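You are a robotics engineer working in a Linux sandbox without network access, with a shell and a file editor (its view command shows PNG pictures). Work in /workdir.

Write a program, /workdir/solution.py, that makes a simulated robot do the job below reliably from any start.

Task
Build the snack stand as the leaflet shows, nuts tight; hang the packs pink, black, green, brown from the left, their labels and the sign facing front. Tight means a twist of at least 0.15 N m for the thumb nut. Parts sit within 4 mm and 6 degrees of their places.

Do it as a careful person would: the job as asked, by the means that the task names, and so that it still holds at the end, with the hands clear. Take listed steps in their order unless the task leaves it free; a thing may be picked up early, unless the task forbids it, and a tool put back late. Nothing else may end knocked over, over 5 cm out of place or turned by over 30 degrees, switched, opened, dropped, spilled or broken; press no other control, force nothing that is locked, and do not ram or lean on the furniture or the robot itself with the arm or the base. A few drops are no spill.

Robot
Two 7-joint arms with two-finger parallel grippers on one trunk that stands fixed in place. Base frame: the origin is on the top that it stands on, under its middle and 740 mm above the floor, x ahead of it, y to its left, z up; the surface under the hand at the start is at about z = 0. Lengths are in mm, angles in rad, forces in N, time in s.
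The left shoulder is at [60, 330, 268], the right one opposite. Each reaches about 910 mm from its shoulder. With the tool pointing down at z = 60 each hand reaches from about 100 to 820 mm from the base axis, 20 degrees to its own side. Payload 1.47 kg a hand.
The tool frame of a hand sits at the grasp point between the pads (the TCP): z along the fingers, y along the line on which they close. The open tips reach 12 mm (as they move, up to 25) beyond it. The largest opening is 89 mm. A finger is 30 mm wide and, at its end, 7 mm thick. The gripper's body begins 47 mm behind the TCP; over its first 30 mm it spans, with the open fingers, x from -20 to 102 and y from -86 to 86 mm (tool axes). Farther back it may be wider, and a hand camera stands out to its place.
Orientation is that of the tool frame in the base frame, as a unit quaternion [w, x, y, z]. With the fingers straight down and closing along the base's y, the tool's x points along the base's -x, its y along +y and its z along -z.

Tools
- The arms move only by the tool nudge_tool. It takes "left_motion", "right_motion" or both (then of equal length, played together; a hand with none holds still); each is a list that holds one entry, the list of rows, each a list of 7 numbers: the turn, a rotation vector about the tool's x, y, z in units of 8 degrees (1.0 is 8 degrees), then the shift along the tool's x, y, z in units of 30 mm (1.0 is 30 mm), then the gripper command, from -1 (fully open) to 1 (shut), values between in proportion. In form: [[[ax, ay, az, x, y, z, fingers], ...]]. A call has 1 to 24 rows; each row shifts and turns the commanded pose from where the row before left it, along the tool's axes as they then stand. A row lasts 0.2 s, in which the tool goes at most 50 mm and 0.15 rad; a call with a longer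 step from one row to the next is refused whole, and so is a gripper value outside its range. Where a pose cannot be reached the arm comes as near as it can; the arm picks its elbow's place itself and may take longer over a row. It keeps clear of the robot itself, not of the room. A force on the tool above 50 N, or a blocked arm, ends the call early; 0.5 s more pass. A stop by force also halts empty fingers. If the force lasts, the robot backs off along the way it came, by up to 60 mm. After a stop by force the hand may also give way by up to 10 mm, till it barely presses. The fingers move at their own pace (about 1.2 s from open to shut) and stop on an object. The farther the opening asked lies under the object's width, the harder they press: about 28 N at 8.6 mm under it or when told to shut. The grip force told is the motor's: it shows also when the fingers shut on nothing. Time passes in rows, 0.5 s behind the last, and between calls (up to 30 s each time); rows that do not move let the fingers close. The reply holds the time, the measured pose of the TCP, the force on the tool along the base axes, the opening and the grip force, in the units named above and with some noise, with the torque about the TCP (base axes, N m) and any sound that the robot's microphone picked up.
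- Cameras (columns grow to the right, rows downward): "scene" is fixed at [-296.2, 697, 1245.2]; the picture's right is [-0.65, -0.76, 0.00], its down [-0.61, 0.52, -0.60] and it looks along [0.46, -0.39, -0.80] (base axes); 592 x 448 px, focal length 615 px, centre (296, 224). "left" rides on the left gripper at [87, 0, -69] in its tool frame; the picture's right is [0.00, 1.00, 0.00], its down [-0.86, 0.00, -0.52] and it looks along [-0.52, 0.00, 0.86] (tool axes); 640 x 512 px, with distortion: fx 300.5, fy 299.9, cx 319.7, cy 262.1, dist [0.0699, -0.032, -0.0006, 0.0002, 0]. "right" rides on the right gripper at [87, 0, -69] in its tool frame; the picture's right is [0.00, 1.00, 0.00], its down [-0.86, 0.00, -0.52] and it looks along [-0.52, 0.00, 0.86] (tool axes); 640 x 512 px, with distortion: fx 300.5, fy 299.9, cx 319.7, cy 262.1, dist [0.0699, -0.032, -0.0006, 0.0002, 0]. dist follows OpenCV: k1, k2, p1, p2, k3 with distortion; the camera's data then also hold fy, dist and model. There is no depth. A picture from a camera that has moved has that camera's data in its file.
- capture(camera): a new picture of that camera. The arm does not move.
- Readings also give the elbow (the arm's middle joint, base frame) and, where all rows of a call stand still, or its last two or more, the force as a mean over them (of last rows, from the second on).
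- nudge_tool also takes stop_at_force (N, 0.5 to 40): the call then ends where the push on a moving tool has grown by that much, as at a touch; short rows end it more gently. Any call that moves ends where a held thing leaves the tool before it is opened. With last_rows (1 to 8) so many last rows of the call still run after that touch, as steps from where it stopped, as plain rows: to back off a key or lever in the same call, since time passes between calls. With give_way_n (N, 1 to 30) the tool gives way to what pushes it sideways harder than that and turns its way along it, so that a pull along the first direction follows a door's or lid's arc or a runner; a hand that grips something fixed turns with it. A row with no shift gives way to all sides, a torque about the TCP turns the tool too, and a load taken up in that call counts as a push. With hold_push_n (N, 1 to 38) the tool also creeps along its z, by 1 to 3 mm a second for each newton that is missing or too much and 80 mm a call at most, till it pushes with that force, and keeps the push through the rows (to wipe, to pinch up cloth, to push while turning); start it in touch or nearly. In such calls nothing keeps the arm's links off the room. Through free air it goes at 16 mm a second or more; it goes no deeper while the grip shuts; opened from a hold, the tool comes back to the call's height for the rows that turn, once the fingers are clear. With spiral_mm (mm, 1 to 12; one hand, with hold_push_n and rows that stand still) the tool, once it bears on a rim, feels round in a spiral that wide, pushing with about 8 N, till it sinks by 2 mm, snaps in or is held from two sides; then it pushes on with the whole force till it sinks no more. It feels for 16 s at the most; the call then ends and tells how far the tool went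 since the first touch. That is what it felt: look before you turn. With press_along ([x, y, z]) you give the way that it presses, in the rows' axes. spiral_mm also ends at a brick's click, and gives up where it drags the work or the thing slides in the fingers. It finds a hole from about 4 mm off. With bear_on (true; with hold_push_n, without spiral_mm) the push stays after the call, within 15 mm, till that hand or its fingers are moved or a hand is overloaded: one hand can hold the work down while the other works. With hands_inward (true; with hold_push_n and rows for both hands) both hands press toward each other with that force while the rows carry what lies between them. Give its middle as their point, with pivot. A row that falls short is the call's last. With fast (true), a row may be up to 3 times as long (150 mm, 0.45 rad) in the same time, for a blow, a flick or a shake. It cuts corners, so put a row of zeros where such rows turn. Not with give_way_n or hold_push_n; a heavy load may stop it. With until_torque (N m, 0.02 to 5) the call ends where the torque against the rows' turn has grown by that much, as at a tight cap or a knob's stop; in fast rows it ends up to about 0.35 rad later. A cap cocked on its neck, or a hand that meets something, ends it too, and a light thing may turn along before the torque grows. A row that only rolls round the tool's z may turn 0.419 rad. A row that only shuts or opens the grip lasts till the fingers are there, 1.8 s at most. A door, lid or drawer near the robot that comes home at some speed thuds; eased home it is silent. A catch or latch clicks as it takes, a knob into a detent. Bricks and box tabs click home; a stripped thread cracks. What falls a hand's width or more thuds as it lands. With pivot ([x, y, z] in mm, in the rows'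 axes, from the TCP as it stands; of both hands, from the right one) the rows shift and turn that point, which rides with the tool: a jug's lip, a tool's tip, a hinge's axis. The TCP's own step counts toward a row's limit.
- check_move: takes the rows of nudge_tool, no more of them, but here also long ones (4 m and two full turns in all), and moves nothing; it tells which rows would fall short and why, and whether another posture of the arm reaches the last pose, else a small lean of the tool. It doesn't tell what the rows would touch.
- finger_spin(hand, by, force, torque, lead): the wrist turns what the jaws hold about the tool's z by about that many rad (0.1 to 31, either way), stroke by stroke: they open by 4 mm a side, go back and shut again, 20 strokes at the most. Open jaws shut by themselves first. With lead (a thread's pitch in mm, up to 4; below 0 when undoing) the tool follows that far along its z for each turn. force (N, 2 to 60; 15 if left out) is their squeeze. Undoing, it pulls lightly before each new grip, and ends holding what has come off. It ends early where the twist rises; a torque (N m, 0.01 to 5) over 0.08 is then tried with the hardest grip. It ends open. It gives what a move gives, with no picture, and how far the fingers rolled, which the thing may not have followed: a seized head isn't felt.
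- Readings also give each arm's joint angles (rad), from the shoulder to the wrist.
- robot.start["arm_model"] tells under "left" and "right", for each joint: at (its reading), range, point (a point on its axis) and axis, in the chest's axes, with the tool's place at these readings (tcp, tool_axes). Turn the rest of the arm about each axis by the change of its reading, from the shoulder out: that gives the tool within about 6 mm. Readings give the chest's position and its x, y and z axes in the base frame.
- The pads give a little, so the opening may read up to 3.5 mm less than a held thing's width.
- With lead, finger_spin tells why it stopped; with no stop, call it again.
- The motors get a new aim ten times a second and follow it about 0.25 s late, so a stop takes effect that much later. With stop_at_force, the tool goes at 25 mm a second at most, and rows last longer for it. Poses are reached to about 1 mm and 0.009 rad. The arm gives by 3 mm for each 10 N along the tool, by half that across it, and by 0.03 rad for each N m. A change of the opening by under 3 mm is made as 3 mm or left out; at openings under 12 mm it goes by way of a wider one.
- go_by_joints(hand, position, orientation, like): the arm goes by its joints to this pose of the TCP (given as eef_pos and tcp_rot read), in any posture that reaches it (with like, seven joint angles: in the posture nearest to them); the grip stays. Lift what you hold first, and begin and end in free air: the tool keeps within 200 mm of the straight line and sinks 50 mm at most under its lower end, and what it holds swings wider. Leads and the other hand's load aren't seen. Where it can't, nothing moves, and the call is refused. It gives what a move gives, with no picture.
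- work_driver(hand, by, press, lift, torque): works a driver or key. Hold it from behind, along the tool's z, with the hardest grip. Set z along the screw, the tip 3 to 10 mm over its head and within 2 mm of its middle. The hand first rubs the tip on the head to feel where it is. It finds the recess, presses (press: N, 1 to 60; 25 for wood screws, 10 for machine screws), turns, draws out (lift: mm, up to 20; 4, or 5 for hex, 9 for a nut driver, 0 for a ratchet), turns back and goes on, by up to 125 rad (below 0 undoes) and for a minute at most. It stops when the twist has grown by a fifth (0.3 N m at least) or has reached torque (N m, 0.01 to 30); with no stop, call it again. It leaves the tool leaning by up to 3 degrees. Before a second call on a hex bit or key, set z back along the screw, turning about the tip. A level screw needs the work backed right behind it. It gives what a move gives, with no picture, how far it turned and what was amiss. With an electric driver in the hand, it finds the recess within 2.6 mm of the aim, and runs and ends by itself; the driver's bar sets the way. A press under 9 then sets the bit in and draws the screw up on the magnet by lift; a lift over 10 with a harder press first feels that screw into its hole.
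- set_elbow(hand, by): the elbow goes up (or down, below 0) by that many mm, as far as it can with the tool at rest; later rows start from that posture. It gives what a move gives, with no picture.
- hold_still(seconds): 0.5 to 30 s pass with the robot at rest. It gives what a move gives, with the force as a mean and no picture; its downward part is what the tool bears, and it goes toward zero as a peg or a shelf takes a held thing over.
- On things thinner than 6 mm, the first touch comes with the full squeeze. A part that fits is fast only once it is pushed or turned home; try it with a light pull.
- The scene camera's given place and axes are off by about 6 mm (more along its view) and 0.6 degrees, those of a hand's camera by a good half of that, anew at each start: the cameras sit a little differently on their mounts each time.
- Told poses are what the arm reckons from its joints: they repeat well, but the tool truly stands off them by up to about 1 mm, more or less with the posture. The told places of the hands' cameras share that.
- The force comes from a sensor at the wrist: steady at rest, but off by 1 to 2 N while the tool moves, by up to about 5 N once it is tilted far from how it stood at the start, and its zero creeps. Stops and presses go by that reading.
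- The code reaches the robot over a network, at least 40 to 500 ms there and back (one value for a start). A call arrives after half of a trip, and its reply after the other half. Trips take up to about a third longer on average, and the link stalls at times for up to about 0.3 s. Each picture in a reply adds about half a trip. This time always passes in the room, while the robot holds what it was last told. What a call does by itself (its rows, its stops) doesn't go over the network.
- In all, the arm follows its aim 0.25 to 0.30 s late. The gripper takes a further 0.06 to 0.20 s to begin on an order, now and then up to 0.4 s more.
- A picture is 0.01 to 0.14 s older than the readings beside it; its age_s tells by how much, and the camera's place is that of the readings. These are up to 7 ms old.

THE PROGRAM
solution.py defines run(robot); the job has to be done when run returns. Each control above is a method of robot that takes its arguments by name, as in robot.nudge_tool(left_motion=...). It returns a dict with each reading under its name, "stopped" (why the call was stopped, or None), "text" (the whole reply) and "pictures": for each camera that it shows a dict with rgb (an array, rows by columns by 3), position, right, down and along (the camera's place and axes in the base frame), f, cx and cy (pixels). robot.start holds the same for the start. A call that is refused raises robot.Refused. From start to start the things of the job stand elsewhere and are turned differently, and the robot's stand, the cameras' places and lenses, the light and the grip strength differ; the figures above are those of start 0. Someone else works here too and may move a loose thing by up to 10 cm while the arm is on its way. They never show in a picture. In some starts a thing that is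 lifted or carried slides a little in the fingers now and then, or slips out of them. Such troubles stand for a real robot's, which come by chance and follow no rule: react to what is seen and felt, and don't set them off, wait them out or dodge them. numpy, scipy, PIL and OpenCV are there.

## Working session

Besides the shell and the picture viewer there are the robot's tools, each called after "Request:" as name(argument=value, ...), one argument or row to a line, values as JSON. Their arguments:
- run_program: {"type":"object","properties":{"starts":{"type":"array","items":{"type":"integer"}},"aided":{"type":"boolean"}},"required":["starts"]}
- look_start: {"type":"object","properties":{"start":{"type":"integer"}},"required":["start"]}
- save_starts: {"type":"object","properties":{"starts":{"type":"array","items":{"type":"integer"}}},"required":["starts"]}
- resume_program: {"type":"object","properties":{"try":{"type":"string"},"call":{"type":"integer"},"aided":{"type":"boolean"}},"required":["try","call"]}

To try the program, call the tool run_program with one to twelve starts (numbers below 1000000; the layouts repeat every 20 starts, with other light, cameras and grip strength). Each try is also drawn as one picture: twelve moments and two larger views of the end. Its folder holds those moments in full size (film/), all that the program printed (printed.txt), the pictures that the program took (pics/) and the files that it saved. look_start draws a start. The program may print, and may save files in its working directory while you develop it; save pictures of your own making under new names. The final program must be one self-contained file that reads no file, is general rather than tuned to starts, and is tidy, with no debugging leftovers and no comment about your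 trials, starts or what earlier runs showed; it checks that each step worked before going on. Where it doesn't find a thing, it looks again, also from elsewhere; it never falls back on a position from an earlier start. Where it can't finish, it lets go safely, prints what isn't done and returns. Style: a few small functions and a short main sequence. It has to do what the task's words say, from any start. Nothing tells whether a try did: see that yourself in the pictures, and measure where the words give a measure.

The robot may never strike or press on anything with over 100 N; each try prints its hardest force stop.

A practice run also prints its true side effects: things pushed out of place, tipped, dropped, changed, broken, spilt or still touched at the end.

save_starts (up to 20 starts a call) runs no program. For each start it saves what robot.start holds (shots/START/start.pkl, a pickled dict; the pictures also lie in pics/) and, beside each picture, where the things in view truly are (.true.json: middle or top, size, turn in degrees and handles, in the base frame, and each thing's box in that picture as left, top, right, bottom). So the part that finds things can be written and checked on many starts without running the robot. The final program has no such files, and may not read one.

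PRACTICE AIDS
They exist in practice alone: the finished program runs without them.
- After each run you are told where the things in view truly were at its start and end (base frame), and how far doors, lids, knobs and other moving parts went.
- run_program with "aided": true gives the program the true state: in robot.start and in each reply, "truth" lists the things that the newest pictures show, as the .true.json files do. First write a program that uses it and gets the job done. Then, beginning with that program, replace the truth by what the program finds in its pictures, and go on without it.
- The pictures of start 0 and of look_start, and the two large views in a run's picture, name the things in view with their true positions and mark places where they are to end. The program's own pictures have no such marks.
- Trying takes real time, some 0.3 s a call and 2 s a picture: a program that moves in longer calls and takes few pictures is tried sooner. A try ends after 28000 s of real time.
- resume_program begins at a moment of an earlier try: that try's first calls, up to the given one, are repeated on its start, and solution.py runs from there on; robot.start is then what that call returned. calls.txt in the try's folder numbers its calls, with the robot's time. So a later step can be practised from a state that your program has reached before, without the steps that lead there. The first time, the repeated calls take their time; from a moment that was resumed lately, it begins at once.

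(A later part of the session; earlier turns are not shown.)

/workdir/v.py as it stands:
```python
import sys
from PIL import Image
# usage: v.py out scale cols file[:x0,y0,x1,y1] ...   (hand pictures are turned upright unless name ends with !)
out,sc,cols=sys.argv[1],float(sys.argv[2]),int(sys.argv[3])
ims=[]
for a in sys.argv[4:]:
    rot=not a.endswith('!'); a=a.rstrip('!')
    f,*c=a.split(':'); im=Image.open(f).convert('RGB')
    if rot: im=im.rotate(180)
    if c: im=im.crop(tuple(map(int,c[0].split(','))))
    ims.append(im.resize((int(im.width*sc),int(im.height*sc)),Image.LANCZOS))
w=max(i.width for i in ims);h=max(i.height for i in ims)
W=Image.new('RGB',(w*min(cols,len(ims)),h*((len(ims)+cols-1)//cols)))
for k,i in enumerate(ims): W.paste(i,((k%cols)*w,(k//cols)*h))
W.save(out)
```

View /workdir/tmp/a.png

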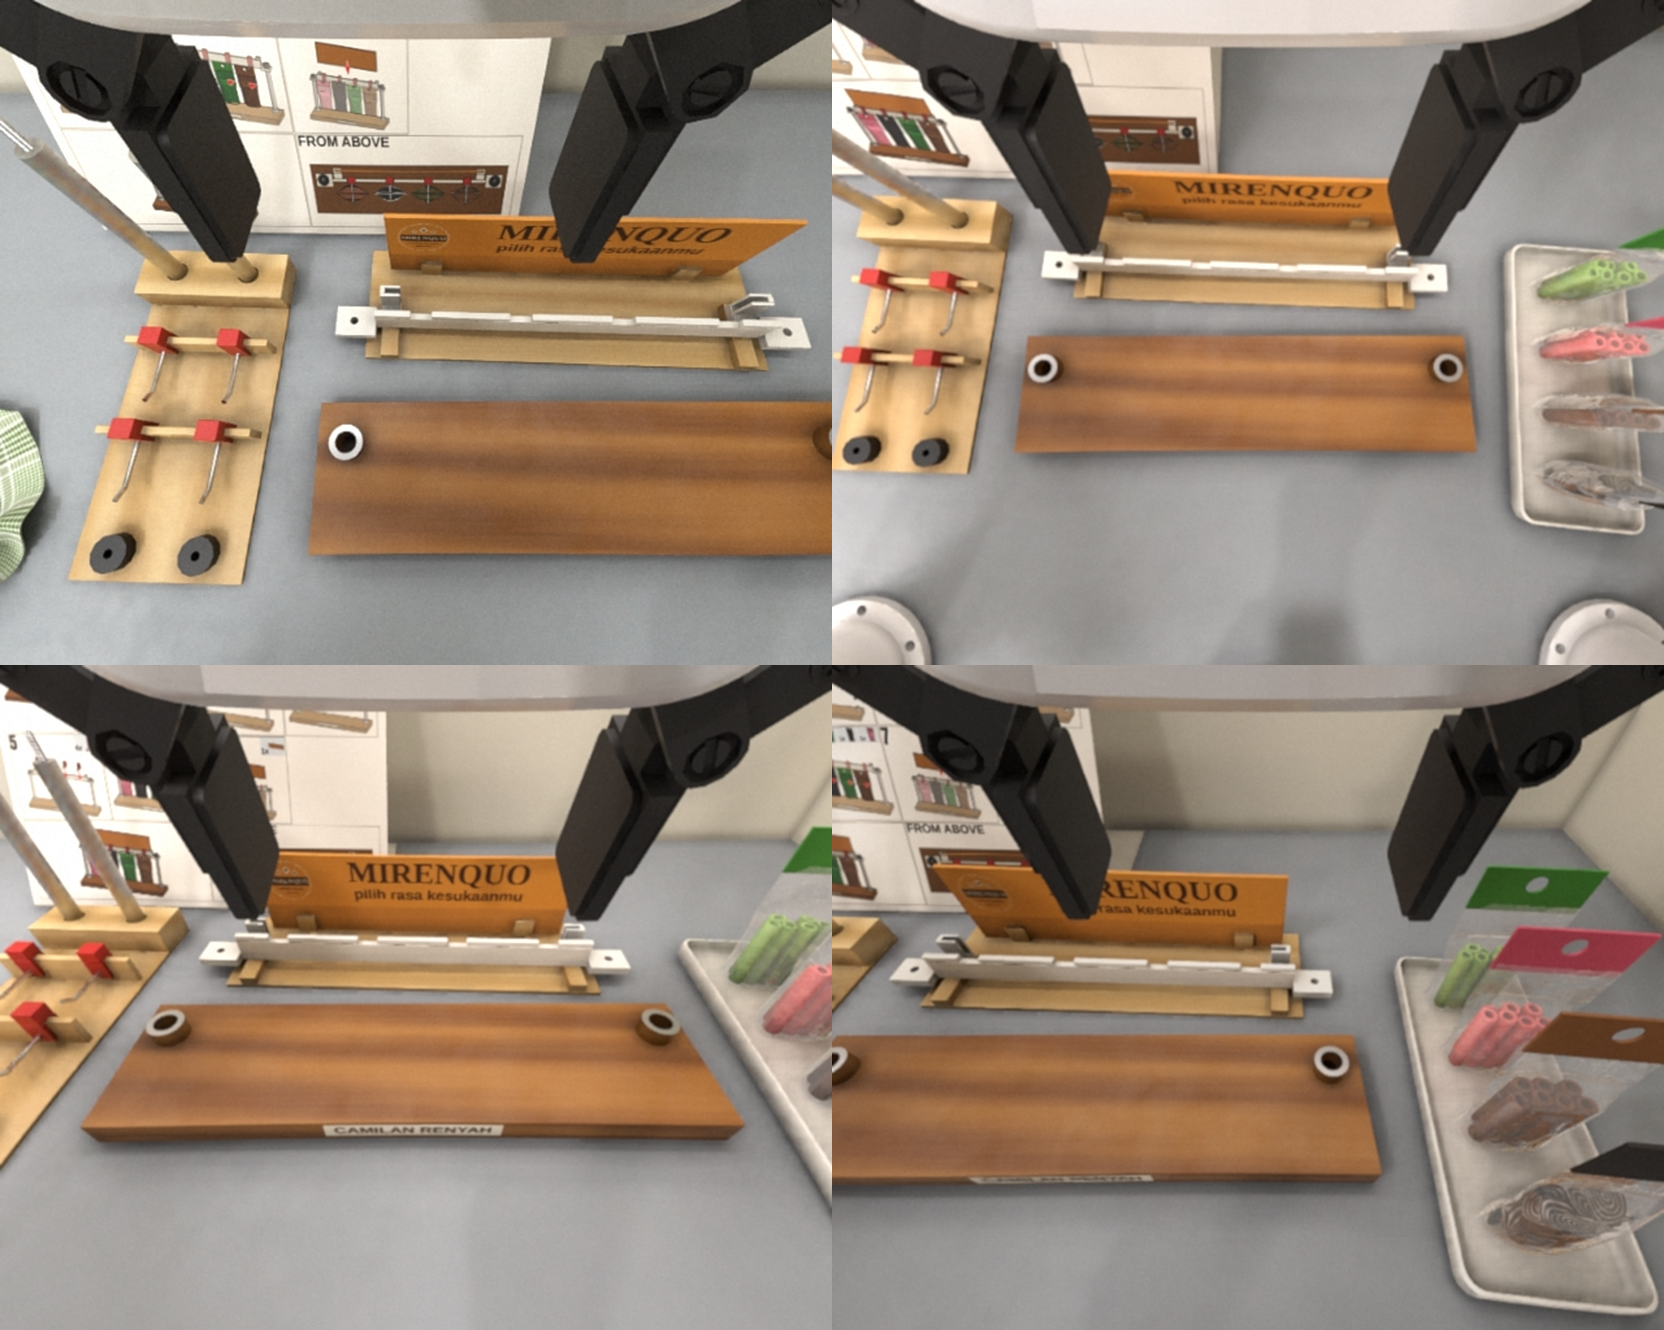

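View /workdir/tmp/b.png

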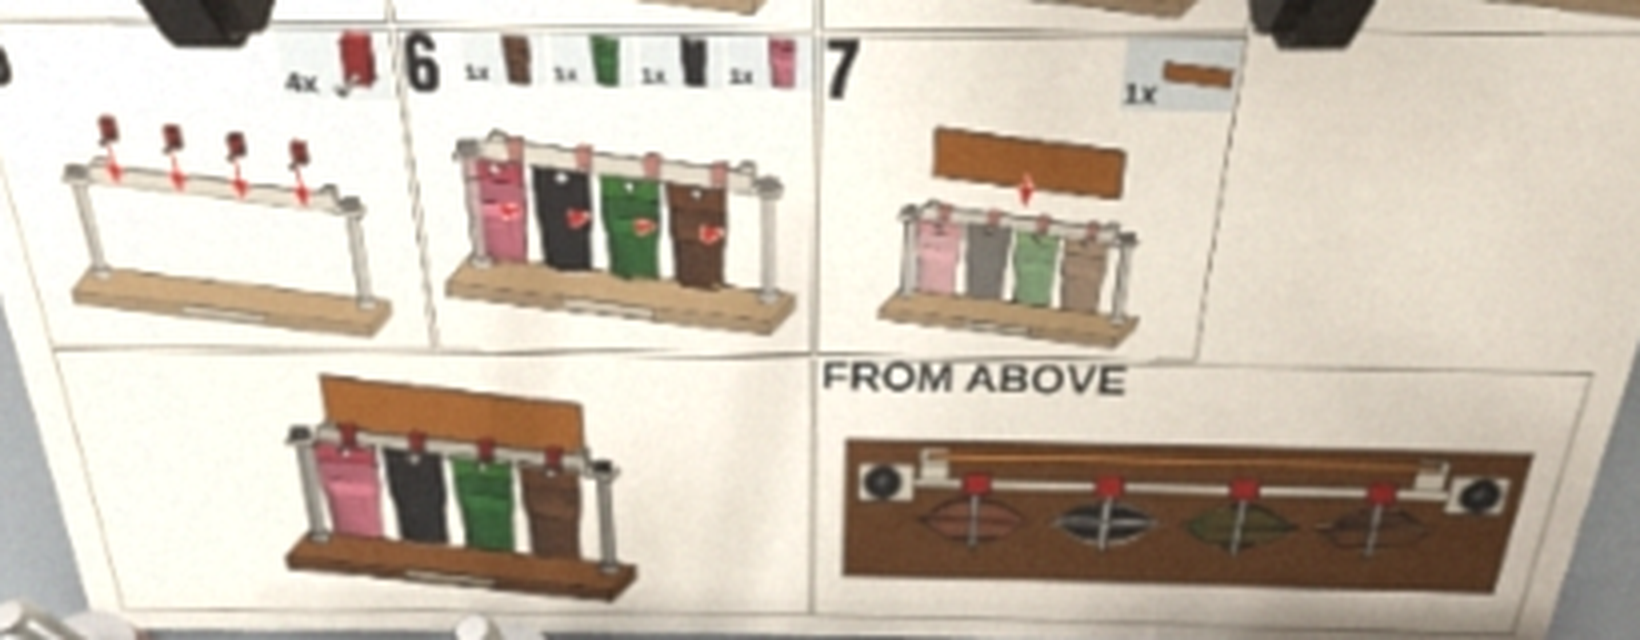

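```bash
cd /workdir; mkdir -p src
cat > src/a_geom.py <<'E'
import cv2
import numpy as np
from scipy import ndimage
from scipy.optimize import least_squares
from scipy.spatial.transform import Rotation

X, Y, Z = np.eye(3)


# ---------------------------------------------------------------- poses (4 x 4, mm)

def frame(rot=np.eye(3), at=(0, 0, 0)):
    pose = np.eye(4)
    pose[:3, :3], pose[:3, 3] = rot, at
    return pose


def shift(x=0.0, y=0.0, z=0.0):
    return frame(at=(x, y, z))


def turn(axis, degrees):
    return frame(Rotation.from_rotvec(np.radians(degrees) * np.asarray(axis, float)).as_matrix())


def twist(six):
    """The pose for a shift (mm) and a rotation vector (degrees)."""
    return frame(Rotation.from_rotvec(np.radians(six[3:6])).as_matrix(), six[:3])


def untwist(pose):
    return np.r_[pose[:3, 3], np.degrees(Rotation.from_matrix(pose[:3, :3]).as_rotvec())]


def inv(pose):
    return frame(pose[:3, :3].T, -pose[:3, :3].T @ pose[:3, 3])


def apply(pose, points):
    return np.asarray(points, float) @ pose[:3, :3].T + pose[:3, 3]


def flat(at, yaw=0.0):
    return frame(at=at) @ turn(Z, yaw)


def yaw_of(pose):
    return np.degrees(np.arctan2(pose[1, 0], pose[0, 0]))


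def unit(vector):
    return vector / np.maximum(np.linalg.norm(vector, axis=-1, keepdims=True), 1e-9)


def norm(vector):
    return np.linalg.norm(vector, axis=-1)


def wrap(degrees):
    return (degrees + 180) % 360 - 180


DOWN = turn(Y, 180)


def pointing(at, yaw=0.0, pitch=0.0, roll=0.0):
    """A tool pose. At 0, 0, 0 it points down, with its camera on the robot's side."""
    return flat(at, yaw) @ DOWN @ turn(Y, pitch) @ turn(X, roll)
E
cat > src/kin0.py <<'E'
class Chain:
    def __init__(s, model, chest):
        s.zero=np.array(model['at']); s.limits=np.array(model['range'])
        s.points=apply(chest,model['point']); s.axes=unit(np.array(model['axis'])@chest[:3,:3].T)
        u,_,v=np.linalg.svd(np.array(model['tool_axes']).T)
        s.tool=chest@frame(u@v,model['tcp'])
    def forward(s,q):
        q=np.atleast_2d(q); n=len(q)
        R=np.tile(np.eye(3),(n,1,1)); t=np.zeros((n,3)); P=[];A=[]
        for k in range(7):
            P.append(R@s.points[k]+t); A.append(R@s.axes[k])
            r=Rotation.from_rotvec(np.outer(q[:,k]-s.zero[k],s.axes[k])).as_matrix()
            t=t+np.einsum('nij,nj->ni',R,s.points[k]-r@s.points[k]); R=R@r
        return R@s.tool[:3,:3],R@s.tool[:3,3]+t,np.stack(P,1),np.stack(A,1)
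    def solve(s,T,q,steps=25,weight=np.ones(7)):
        q=np.array(np.atleast_2d(q),float)
        for _ in range(steps):
            R,t,P,A=s.forward(q)
            e=np.c_[(T[...,:3,3]-t)/300,Rotation.from_matrix(T[...,:3,:3]@R.transpose(0,2,1)).as_rotvec()]
            if np.abs(e).max()<1e-3: break
            J=np.concatenate([np.cross(A,t[:,None]-P)/300,A],2)*weight[:,None]
            dq=(J@np.linalg.solve(J.transpose(0,2,1)@J+1e-3*np.eye(6),e[...,None]))[...,0]*weight
            q+=dq/np.maximum(1,np.abs(dq).max(1,keepdims=True)/0.5)
        return q,np.abs(e).max(1)<3e-3
E
cat > /tmp/t.py <<'E'
import pickle
exec(open('src/a_geom.py').read()); exec(open('src/kin0.py').read())
np.set_printoptions(precision=2,suppress=True,linewidth=150)
for st in (0,1,12):
  d=pickle.load(open(f'shots/{st}/start.pkl','rb'))
  for h in ('left','right'):
    c=Chain(d['arm_model'][h],frame(np.array(d['chest axes']).T,d['chest position']))
    R,t,P,A=c.forward(np.zeros(7)); print(h,t,R[0].round(1).tolist()); print(np.c_[P[0],A[0]].round(1).tolist())
print(c.forward([1.361, -0.819, -0.443, 2.623, -0.475, 1.237, -1.967])[1:3])
E
python3 /tmp/t.py
```

```text
left [[ -41.18  329.94 1150.17]] [[-1.0, 0.0, -0.0], [-0.0, -1.0, -0.0], [-0.0, -0.0, 1.0]]
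[[59.9, 329.9, 267.9, 0.0, 0.0, -1.0], [59.9, 329.9, 267.9, -0.0, 1.0, 0.0], [59.8, 329.9, 561.0, 0.0, -0.0, -1.0], [112.4, 329.9, 561.0, -0.0, 1.0, -0.0], [35.0, 330.0, 903.4, 0.0, -0.0, -1.0], [35.0, 330.0, 903.4, -0.0, 1.0, -0.0], [-41.1, 330.0, 1000.4, 0.0, 0.0, -1.0]]
right [[ -40.93 -330.   1150.18]] [[-1.0, 0.0, -0.0], [-0.0, -1.0, 0.0], [-0.0, 0.0, 1.0]]
[[60.1, -330.1, 267.9, 0.0, 0.0, 1.0], [60.1, -330.1, 267.9, -0.0, 1.0, 0.0], [60.2, -330.1, 560.9, 0.0, -0.0, 1.0], [112.7, -330.0, 560.9, -0.0, 1.0, -0.0], [35.1, -330.1, 903.4, -0.0, 0.0, 1.0], [35.1, -330.1, 903.4, -0.0, 1.0, -0.0], [-40.9, -330.1, 1000.4, -0.0, 0.0, 1.0]]
left [[ -41.31  330.01 1150.49]] [[-1.0, -0.0, -0.0], [0.0, -1.0, -0.0], [-0.0, -0.0, 1.0]]
[[59.9, 330.0, 268.1, 0.0, 0.0, -1.0], [59.9, 330.0, 268.1, 0.0, 1.0, 0.0], [59.9, 330.0, 561.1, 0.0, 0.0, -1.0], [112.4, 330.0, 561.1, 0.0, 1.0, -0.0], [34.8, 330.0, 903.6, 0.0, -0.0, -1.0], [34.8, 330.0, 903.6, 0.0, 1.0, 0.0], [-41.2, 330.0, 1000.7, 0.0, 0.0, -1.0]]
right [[ -40.99 -330.01 1150.43]] [[-1.0, -0.0, -0.0], [0.0, -1.0, -0.0], [-0.0, -0.0, 1.0]]
[[59.9, -330.0, 268.1, 0.0, 0.0, 1.0], [59.9, -330.0, 268.1, 0.0, 1.0, 0.0], [59.9, -330.0, 561.2, 0.0, -0.0, 1.0], [112.4, -330.0, 561.1, 0.0, 1.0, 0.0], [35.0, -330.0, 903.7, 0.0, -0.0, 1.0], [35.0, -330.0, 903.7, 0.0, 1.0, 0.0], [-41.0, -330.0, 1000.6, -0.0, -0.0, 1.0]]
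left [[ -40.89  330.01 1150.49]] [[-1.0, 0.0, -0.0], [-0.0, -1.0, 0.0], [-0.0, 0.0, 1.0]]
[[60.0, 330.0, 268.2, 0.0, 0.0, -1.0], [60.0, 330.0, 268.2, -0.0, 1.0, 0.0], [60.0, 330.0, 561.2, 0.0, 0.0, -1.0], [112.5, 330.0, 561.2, -0.0, 1.0, -0.0], [35.1, 330.0, 903.8, -0.0, 0.0, -1.0], [35.1, 330.0, 903.8, -0.0, 1.0, -0.0], [-40.9, 330.0, 1000.7, 0.0, -0.0, -1.0]]
right [[ -41.01 -329.93 1150.54]] [[-1.0, -0.0, -0.0], [0.0, -1.0, 0.0], [-0.0, 0.0, 1.0]]
[[60.0, -330.0, 268.2, 0.0, 0.0, 1.0], [60.0, -330.0, 268.2, -0.0, 1.0, 0.0], [60.0, -330.0, 561.2, -0.0, 0.0, 1.0], [112.5, -329.9, 561.2, 0.0, 1.0, -0.0], [34.9, -329.9, 903.8, -0.0, 0.0, 1.0], [34.9, -329.9, 903.8, 0.0, 1.0, -0.0], [-41.0, -329.9, 1000.7, -0.0, 0.0, 1.0]]
(array([[ 279.3 , -134.05,  243.24]]), array([[[  60.  , -330.  ,  268.2 ],
        [  60.  , -330.  ,  268.2 ],
        [  15.45, -539.38,  468.28],
        [  44.15, -512.34,  502.97],
        [ 213.43, -205.32,  482.52],
        [ 213.43, -205.32,  482.52],
        [ 256.59, -134.64,  391.31]]]))
```

```bash
cd /workdir; cat > src/dev0.py <<'E'
import pickle,time
from PIL import Image
np.set_printoptions(precision=2,suppress=True,linewidth=170)
CAMT=np.array([87,0,-69.])
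class Arm0:
    def __init__(s,robot,side):
        s.robot=robot;s.side=side;s.r=robot.start
        st=robot.start
        try: s.chain=Chain(st['arm_model'][side],frame(np.array(st['chest axes']).T,st['chest position']))
        except KeyError:
            st=pickle.load(open('/workdir/shots/0/start.pkl','rb'))
            s.chain=Chain(st['arm_model'][side],frame(np.array(st['chest axes']).T,st['chest position']))
        s.aim=s.pose(); s.g=-1 if s.r[side+'_grip_width']>85 else 1
    def pose(s):
        q=s.r[s.side+'_tcp_rot']
        return frame(Rotation.from_quat([q[1],q[2],q[3],q[0]]).as_matrix(),s.r[s.side+'_eef_pos'])
    def q(s): return np.array(s.r[s.side+'_joint angles'])
    def force(s): return np.array(s.r[s.side+'_ft_force'])
    def report(s,tag,T):
        print(s.side[0],tag,T[:3,3].round(1),'err',(s.pose()[:3,3]-T[:3,3]).round(1),untwist(inv(T)@s.pose())[3:].round(2),'t',s.r['t'],'q',s.q().round(2),'F',s.force(),'w',s.r[s.side+'_grip_width'],s.r['stopped'] or '')
    def move(s,T,step=45,say=True,**kw):
        rv=untwist(inv(s.aim)@T)[3:]; d=T[:3,3]-s.aim[:3,3]
        n=int(max(1,np.ceil(norm(d)/step),np.ceil(norm(rv)/8)))
        rows=[];R=s.aim[:3,:3]
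        for i in range(n):
            rows.append([float(x) for x in [*(rv/n/8),*(R.T@d/n/30),s.g]]); R=R@twist(np.r_[0,0,0,rv/n])[:3,:3]
        for i in range(0,n,24):
            s.r=s.robot.nudge_tool(**{s.side+'_motion':[rows[i:i+24]]},**kw)
            if s.r['stopped']: break
        s.aim=s.pose() if s.r['stopped'] else T
        if say: s.report('move',T)
    def grip(s,w):
        s.g=float(np.clip(1-2*w/89,-1,1))
        s.r=s.robot.nudge_tool(**{s.side+'_motion':[[[0,0,0,0,0,0,s.g]]]})
        print(s.side[0],'grip',w,s.r[s.side+'_grip_width'],s.r[s.side+'_gripper_force'],'F',s.force(),s.r['stopped'] or '')
    def posture(s,T):
        sg=-1 if s.side=='left' else 1
        d=T[:3,3]-150*T[:3,2]-s.chain.points[0]; h=np.arctan2(d[1],d[0])*sg
        seeds=[[h+a,-.3,-a,2,b,1.3,c] for a in(-.6,-.3,0,.3,.6) for b in (-1,0,1) for c in (-2,0,2)]
        q,ok=s.chain.solve(T,seeds,weight=np.array([.2,1,1,1,1,1,1]))
        q[:,[0,2,4,6]]=(q[:,[0,2,4,6]]+np.pi)%(2*np.pi)-np.pi
        m=np.minimum(q-s.chain.limits[:,0],s.chain.limits[:,1]-q).min(1)
        cost=np.abs(q[:,2])+.3*np.abs(q[:,4])+.1*np.abs(q-s.q()).sum(1)+10*np.maximum(0,.25-m)+100*(~ok|(m<0))
        return q[cost.argmin()],cost.min()
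    def go(s,T):
        q,c=s.posture(T)
        x,y,z,w=Rotation.from_matrix(T[:3,:3]).as_quat()
        try:
            s.r=s.robot.go_by_joints(hand=s.side,position=[float(v) for v in T[:3,3]],orientation=[float(v) for v in(w,x,y,z)],like=[float(v) for v in q])
        except s.robot.Refused as e:
            print('REFUSED',e,q,c); return False
        s.aim=T; s.report('go %.1f %s'%(c,q.round(2)),T); return True
    def shot(s,name):
        r=s.robot.capture(camera=s.side)
        r['tool']=s.pose(); r['side']=s.side; r['reading']={k:v for k,v in s.r.items() if k not in('pictures','text','truth')}
        pickle.dump(r,open(name+'.pkl','wb')); Image.fromarray(r['pictures'][s.side]['rgb']).save(name+'.png')
        return r
def viewing(target,dist,yaw,pitch,px=12):
    "tool pose whose camera sees target px degrees off its axis (away from the fingers)"
    T=pointing((0,0,0),yaw,pitch); a=np.radians(31.1-px)
    d=T[:3,:3]@np.array([-np.sin(a),0,np.cos(a)])
    T[:3,3]=np.array(target)-d*dist-T[:3,:3]@CAMT
    return T
E
cat > solution.py <<'E'
for f in ('src/a_geom.py','src/kin0.py','src/dev0.py','exp.py'): exec(compile(open('/workdir/'+f).read(),f,'exec'))
E
cat > exp.py <<'E'
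def run(robot):
    L=Arm0(robot,'left');R=Arm0(robot,'right')
    # start 5: hooks (256,380) on side, (325,408) on back, (250,293) on bar
    L.move(L.aim@shift(z=-10))
    L.go(pointing((300,330,330),-60)); L.shot('h0')
    L.move(pointing((300,330,330),-120)); L.shot('h1')
    L.go(viewing((256,380,9),150,-90,0)); L.shot('h2')
    L.move(viewing((256,380,9),150,-140,-10)); L.shot('h3')
    L.move(viewing((250,293,27),170,-90,-25)); L.shot('h4')
    L.move(viewing((185,325,10),150,-90,0)); L.shot('h5')
    L.move(pointing((250,330,330),-90))
    T=L.aim
    for d in (1,2,3,2,1,0,.3,.6,.9,.6,.3,0): L.move(shift(d,d,d)@T)
    for d in (.3,.6,.9,.6,.3,0): L.move(T@turn(Z,d)@turn(X,d))
    L.go(pointing((380,130,330),0))
    L.move(viewing((362,150,30),150,0,0)); L.shot('r0')
    L.move(viewing((362,100,30),170,0,-20)); L.shot('r1')
    L.move(pointing((380,130,330),0))
    L.move(pointing((300,330,330),-90))
    R.move(R.aim@shift(z=-10))
    R.go(pointing((400,-332,330),90)); R.shot('p0')
    R.go(viewing((397,-332,100),230,170,-15)); R.shot('p1')
    R.move(viewing((397,-332,100),200,170,-35)); R.shot('p2')
    R.move(pointing((400,-332,330),90))
    R.move(pointing((300,-200,330),0))
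    R.move(viewing((345,-215,30),150,20,0)); R.shot('r2')
    R.move(viewing((222,-170,30),150,30,0)); R.shot('s0')
E
```

```text
(no output)
```

Request:
run_program(
  starts=[5],
  aided=true,
)

```text
start 5: the program ran to its end; ended at 77 s after 52 calls; force stops 0; side effects: none; picture: runs/004_start5/film.png
truly, at the start (base frame, mm): stand base middle [228.0, 23.0, 18.0], turned -88.0 degrees; post middle [412.0, 357.0, 101.0], turned -90.0 degrees; post middle [412.0, 293.0, 101.0], turned -90.0 degrees; notched rail middle [362.0, -35.0, 29.0], turned -85.0 degrees; stand sign middle [419.0, -30.0, 50.0], turned -85.0 degrees; hook middle [256.0, 380.0, 9.0], turned 112.0 degrees; pink wafer hang pack middle [335.0, -338.0, 77.0], turned -85.0 degrees; hook middle [250.0, 293.0, 27.0], turned -90.0 degrees; spiral biscuit hang pack middle [211.0, -348.0, 77.0], turned -85.0 degrees; hook middle [325.0, 408.0, 30.0], turned -39.0 degrees; green wafer hang pack middle [397.0, -332.0, 77.0], turned -85.0 degrees; hook middle [325.0, 293.0, 26.0], turned -90.0 degrees; chocolate wafer hang pack middle [274.0, -343.0, 77.0], turned -85.0 degrees; thumb nut middle [185.0, 357.0, 10.0], turned -90.0 degrees; thumb nut middle [185.0, 293.0, 10.0], turned -90.0 degrees; rail rest middle [383.0, -33.0, 13.0], turned -85.0 degrees
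truly, at the end (base frame, mm): stand base middle [228.0, 23.0, 18.0], turned -88.0 degrees; post middle [412.0, 293.0, 101.0], turned -90.0 degrees; notched rail middle [362.0, -35.0, 29.0], turned -85.0 degrees; stand sign middle [418.0, -31.0, 50.0], turned -85.0 degrees; pink wafer hang pack middle [335.0, -338.0, 77.0], turned -85.0 degrees; spiral biscuit hang pack middle [211.0, -348.0, 77.0], turned -85.0 degrees; green wafer hang pack middle [397.0, -332.0, 77.0], turned -85.0 degrees; hook middle [325.0, 293.0, 26.0], turned -90.0 degrees; chocolate wafer hang pack middle [274.0, -343.0, 77.0], turned -85.0 degrees; thumb nut middle [185.0, 357.0, 10.0], turned -90.0 degrees; rail rest middle [383.0, -33.0, 13.0], turned -85.0 degrees; pouch tray middle [304.0, -340.0, 9.0], turned -85.0 degrees; parts board middle [300.0, 325.0, 15.0], turned -90.0 degrees; leaflet middle [557.0, 428.0, 133.0], turned -92.0 degrees; tea towel middle [224.0, 570.0, 23.0], its own corners [[286.0, 671.0, 34.0], [172.0, 653.0, 1.0], [217.0, 522.0, 58.0], [320.0, 506.0, 5.0]], 26% lying open
7 
l move [250. 330. 330.] err [30.9 57.2  4.8] [  0.07 -11.61   0.19] t 36.6 q [ 1.12 -1.4  -0.65  2.32 -0.55  1.94  2.23] F [ 0.4  0.3 -0.2] w 88.7 
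l move [250. 330. 330.] err [30.8 57.2  4.8] [ -0.09 -11.44   0.06] t 37.6 q [ 1.11 -1.4  -0.64  2.33 -0.55  1.93  2.24] F [-0.2  0.5  0. ] w 88.7 
l move [250. 330. 330.] err [30.8 57.2  4.7] [  0.   -11.86  -0.16] t 38.5 q [ 1.11 -1.41 -0.64  2.33 -0.55  1.93  2.24] F [-0.2  0.4 -0.3] w 88.7 
l go 0.8 [ 0.56 -0.34  0.    2.09  0.    1.39 -2.58] [380. 130. 330.] err [-0.2  0.3 -0.8] [-0.11  0.23  0.  ] t 44.8 q [ 0.58 -0.34 -0.01  2.09 -0.    1.39 -2.58] F [0.2 0.  0.1] w 88.7 
l move [399.9 150.  102.7] err [ 0.9 -1.4  3.3] [ 0.46 -0.11 -0.  ] t 46.7 q [ 0.55 -0.08 -0.06  2.52  0.    0.7  -2.66] F [-0.2 -1.1  5.6] w 89.1 
l move [360.1 100.  126.8] err [ 0.3 -0.3 -0.4] [-0.27 -0.17 -0.19] t 48.5 q [ 0.52 -0.29  0.2   2.74 -0.42  0.45 -2.05] F [0.3 0.2 0.1] w 88.7 
l move [380. 130. 330.] err [-0.6  0.1 -0.3] [ 0.11 -0.23  0.23] t 50.8 q [ 0.65 -0.35 -0.07  2.1  -0.03  1.39 -2.56] F [ 0.   0.2 -0.1] w 88.7 
l move [300. 330. 330.] err [0.1 0.  0.1] [-0.    0.   -0.16] t 54.7 q [ 2.26 -1.77 -0.39  2.21 -0.77  2.57 -3.06] F [0.5 0.  0.2] w 88.7 
r move [ 410.1 -271.2  362. ] err [-0.2 -0.2  0.1] [ 0.    0.   -0.11] t 55.6 q [ 1.22 -0.62 -0.73  2.04 -0.4   1.6  -2.57] F [ 0.4 -0.2  0.1] w 88.7 
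r go 0.7 [-0.   -0.47 -0.    2.2  -0.    1.42  1.57] [ 400. -332.  330.] err [ 0.2  0.5 -0.3] [ 0.08  0.24 -0.  ] t 61.1 q [-0.02 -0.47  0.01  2.2   0.    1.41  1.56] F [-0.5 -0.2 -0.2] w 88.7 
r go 0.2 [-0.04 -0.15 -0.    2.12  0.03  1.43  0.12] [ 423.6 -336.7  246.3] err [-0.   0.3 -0.4] [ 0.19  0.1  -0.08] t 64.2 q [-0.01 -0.15 -0.03  2.12  0.03  1.43  0.12] F [ 0.3 -0.3  0. ] w 88.7 
r move [ 447.4 -340.9  210.7] err [-0.1 -0.7 -0.6] [ 0.09  0.05 -0.04] t 65.9 q [-0.03  0.25 -0.04  1.78  0.07  1.72  0.09] F [ 0.2 -0.3 -0.3] w 88.7 
r move [ 400. -332.  330.] err [-0.3 -0.2 -0.4] [-0.08  0.08 -0.  ] t 69.3 q [-0.11 -0.48  0.08  2.2   0.04  1.42  1.53] F [-0.1 -0.1  0.2] w 88.7 
r move [ 300. -200.  330.] err [-0.1 -0.2 -0.4] [0.   0.   0.11] t 72.4 q [-0.51 -0.95  0.59  2.32  0.48  1.67  3.06] F [ 0.1 -0.1  0.2] w 88.7 
r move [ 380.6 -202.   102.7] err [-0.1  0.5 -0.1] [-0.13  0.09  0.08] t 74.6 q [-0.92 -0.71  1.31  2.59  0.86  0.98  2.53] F [ 0.1 -0.5  0.1] w 88.7 
r move [ 254.8 -151.   102.7] err [ 0.2  0.2 -0.5] [-0.08 -0.14  0.2 ] t 76.6 q [-0.28 -1.    1.1   2.84  0.96  1.15  2.64] F [ 0.3 -0.4 -0.2] w 88.7
```

```bash
cd /workdir/runs/004_start5; head -22 printed.txt | cut -c1-260;  python3 ../../v.py ../../tmp/a.png 1.0 3 h0.png h1.png h2.png h3.png h4.png h5.png r0.png r1.png r2.png p0.png p1.png p2.png
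```

```text
l move [383.   82.1 355.7] err [-0.2  0.   0. ] [0. 0. 0.] t 0.9 q [ 0.74 -0.24 -0.07  1.92 -0.02  1.45 -2.47] F [0.5 0.2 0.1] w 88.7 
l go 0.7 [-0.   -0.83  0.    2.41  0.    1.55  2.09] [300. 330. 330.] err [ 0.   0.1 -0.3] [-0.06 -0.1   0.16] t 6.9 q [ 0.01 -0.83 -0.01  2.42 -0.    1.55  2.1 ] F [0.3 0.1 0.2] w 88.7 
l move [300. 330. 330.] err [ 0.4  0.  -0.1] [ 0.02 -0.26  0.25] t 9.7 q [ 0.32 -0.85 -0.2   2.41 -0.14  1.57  1.23] F [0.  0.3 0. ] w 88.7 
l go 2.7 [-0.06 -0.85 -0.    3.16 -0.    0.84  1.51] [256.  342.1  81.7] err [0.4 0.2 0.1] [-0.24 -0.08  0.  ] t 11.9 q [-0.07 -0.86  0.01  3.16  0.01  0.83  1.5 ] F [0.4 0.  0. ] w 88.7 
l move [237.1 364.1  87.2] err [0.1 0.9 0.3] [-0.22 -0.1   0.09] t 14.4 q [-0.02 -0.77 -0.33  3.06 -0.18  0.99  0.56] F [ 0.2 -0.1  0.1] w 88.7 
l move [250.  303.3 123.3] err [ 0.2 -0.5 -0.1] [-0.1   0.09 -0.06] t 17.0 q [-0.09 -0.93 -0.28  3.08  0.22  1.09  1.21] F [0.1 0.1 0.3] w 88.7 
l move [185.  287.1  82.7] err [31.   7.7 19.1] [ -0.24 -11.93  -0.24] t 19.5 q [ 0.66 -1.79 -1.11  3.16 -0.94  1.65  2.28] F [-0.1  0.   0.2] w 88.7 
l move [250. 330. 330.] err [30.7 57.4  5.6] [  0.   -11.85  -0.08] t 21.9 q [ 1.11 -1.41 -0.64  2.33 -0.55  1.93  2.24] F [0. 0. 0.] w 88.7 
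l move [251. 331. 331.] err [30.1 57.9  4.5] [ -0.08 -11.94  -0.16] t 22.8 q [ 1.11 -1.4  -0.64  2.32 -0.55  1.93  2.24] F [ 0.1 -0.1 -0.2] w 88.7 
l move [252. 332. 332.] err [30.4 57.6  4.8] [ -0.08 -11.94  -0.16] t 23.7 q [ 1.11 -1.4  -0.65  2.32 -0.55  1.93  2.24] F [ 0.  -0.2 -0.1] w 88.7 
l move [253. 333. 333.] err [30.  57.9  4.8] [ -0.16 -11.85  -0.24] t 24.6 q [ 1.11 -1.4  -0.65  2.31 -0.55  1.93  2.23] F [-0.2 -0.1  0.1] w 88.7 
l move [252. 332. 332.] err [30.8 57.5  4.7] [ -0.08 -11.77  -0.24] t 25.6 q [ 1.11 -1.4  -0.65  2.32 -0.55  1.93  2.23] F [-0.4  0.   0.1] w 88.7 
l move [251. 331. 331.] err [30.6 58.1  4.6] [ -0.16 -11.85  -0.24] t 26.5 q [ 1.1  -1.4  -0.65  2.32 -0.55  1.93  2.23] F [-0.1  0.1  0.3] w 88.7 
l move [250. 330. 330.] err [31.  57.1  4.8] [ -0.16 -11.85  -0.24] t 27.4 q [ 1.1  -1.4  -0.64  2.33 -0.55  1.92  2.24] F [0.1 0.2 0.5] w 88.7 
l move [250.3 330.3 330.3] err [30.7 57.1  5.3] [ -0.16 -11.85  -0.24] t 28.4 q [ 1.1  -1.4  -0.64  2.33 -0.55  1.92  2.24] F [0.  0.3 0.3] w 88.7 
l move [250.6 330.6 330.6] err [30.  57.7  5. ] [ -0.08 -11.94  -0.16] t 29.3 q [ 1.1  -1.4  -0.64  2.33 -0.55  1.92  2.23] F [0.  0.1 0.2] w 88.7 
l move [250.9 330.9 330.9] err [30.5 57.8  4.4] [ -0.08 -11.94  -0.16] t 30.2 q [ 1.1  -1.4  -0.65  2.32 -0.55  1.92  2.23] F [0.  0.1 0.4] w 88.7 
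l move [250.6 330.6 330.6] err [30.8 58.1  4.7] [ -0.08 -11.94  -0.16] t 31.1 q [ 1.1  -1.4  -0.65  2.32 -0.55  1.92  2.23] F [-0.2  0.1  0.3] w 88.7 
l move [250.3 330.3 330.3] err [30.1 58.   5.2] [ -0.16 -11.85  -0.24] t 32.0 q [ 1.1  -1.4  -0.64  2.33 -0.55  1.92  2.23] F [-0.4  0.4  0.3] w 88.7 
l move [250. 330. 330.] err [31.1 57.1  5.3] [ -0.08 -11.94  -0.16] t 32.9 q [ 1.1  -1.4  -0.64  2.33 -0.55  1.92  2.24] F [0.  0.1 0.3] w 88.7 
l move [250. 330. 330.] err [31.  57.2  5.2] [ -0.25 -11.93   0.14] t 33.9 q [ 1.1  -1.4  -0.64  2.33 -0.55  1.92  2.23] F [-0.2  0.   0.1] w 88.7 
l move [250. 330. 330.] err [31.1 57.3  5.2] [ -0.01 -11.69   0.19] t 34.8 q [ 1.12 -1.4  -0.65  2.32 -0.55  1.94  2.23] F [ 0.1  0.2 -0.3] w 88.7 
```

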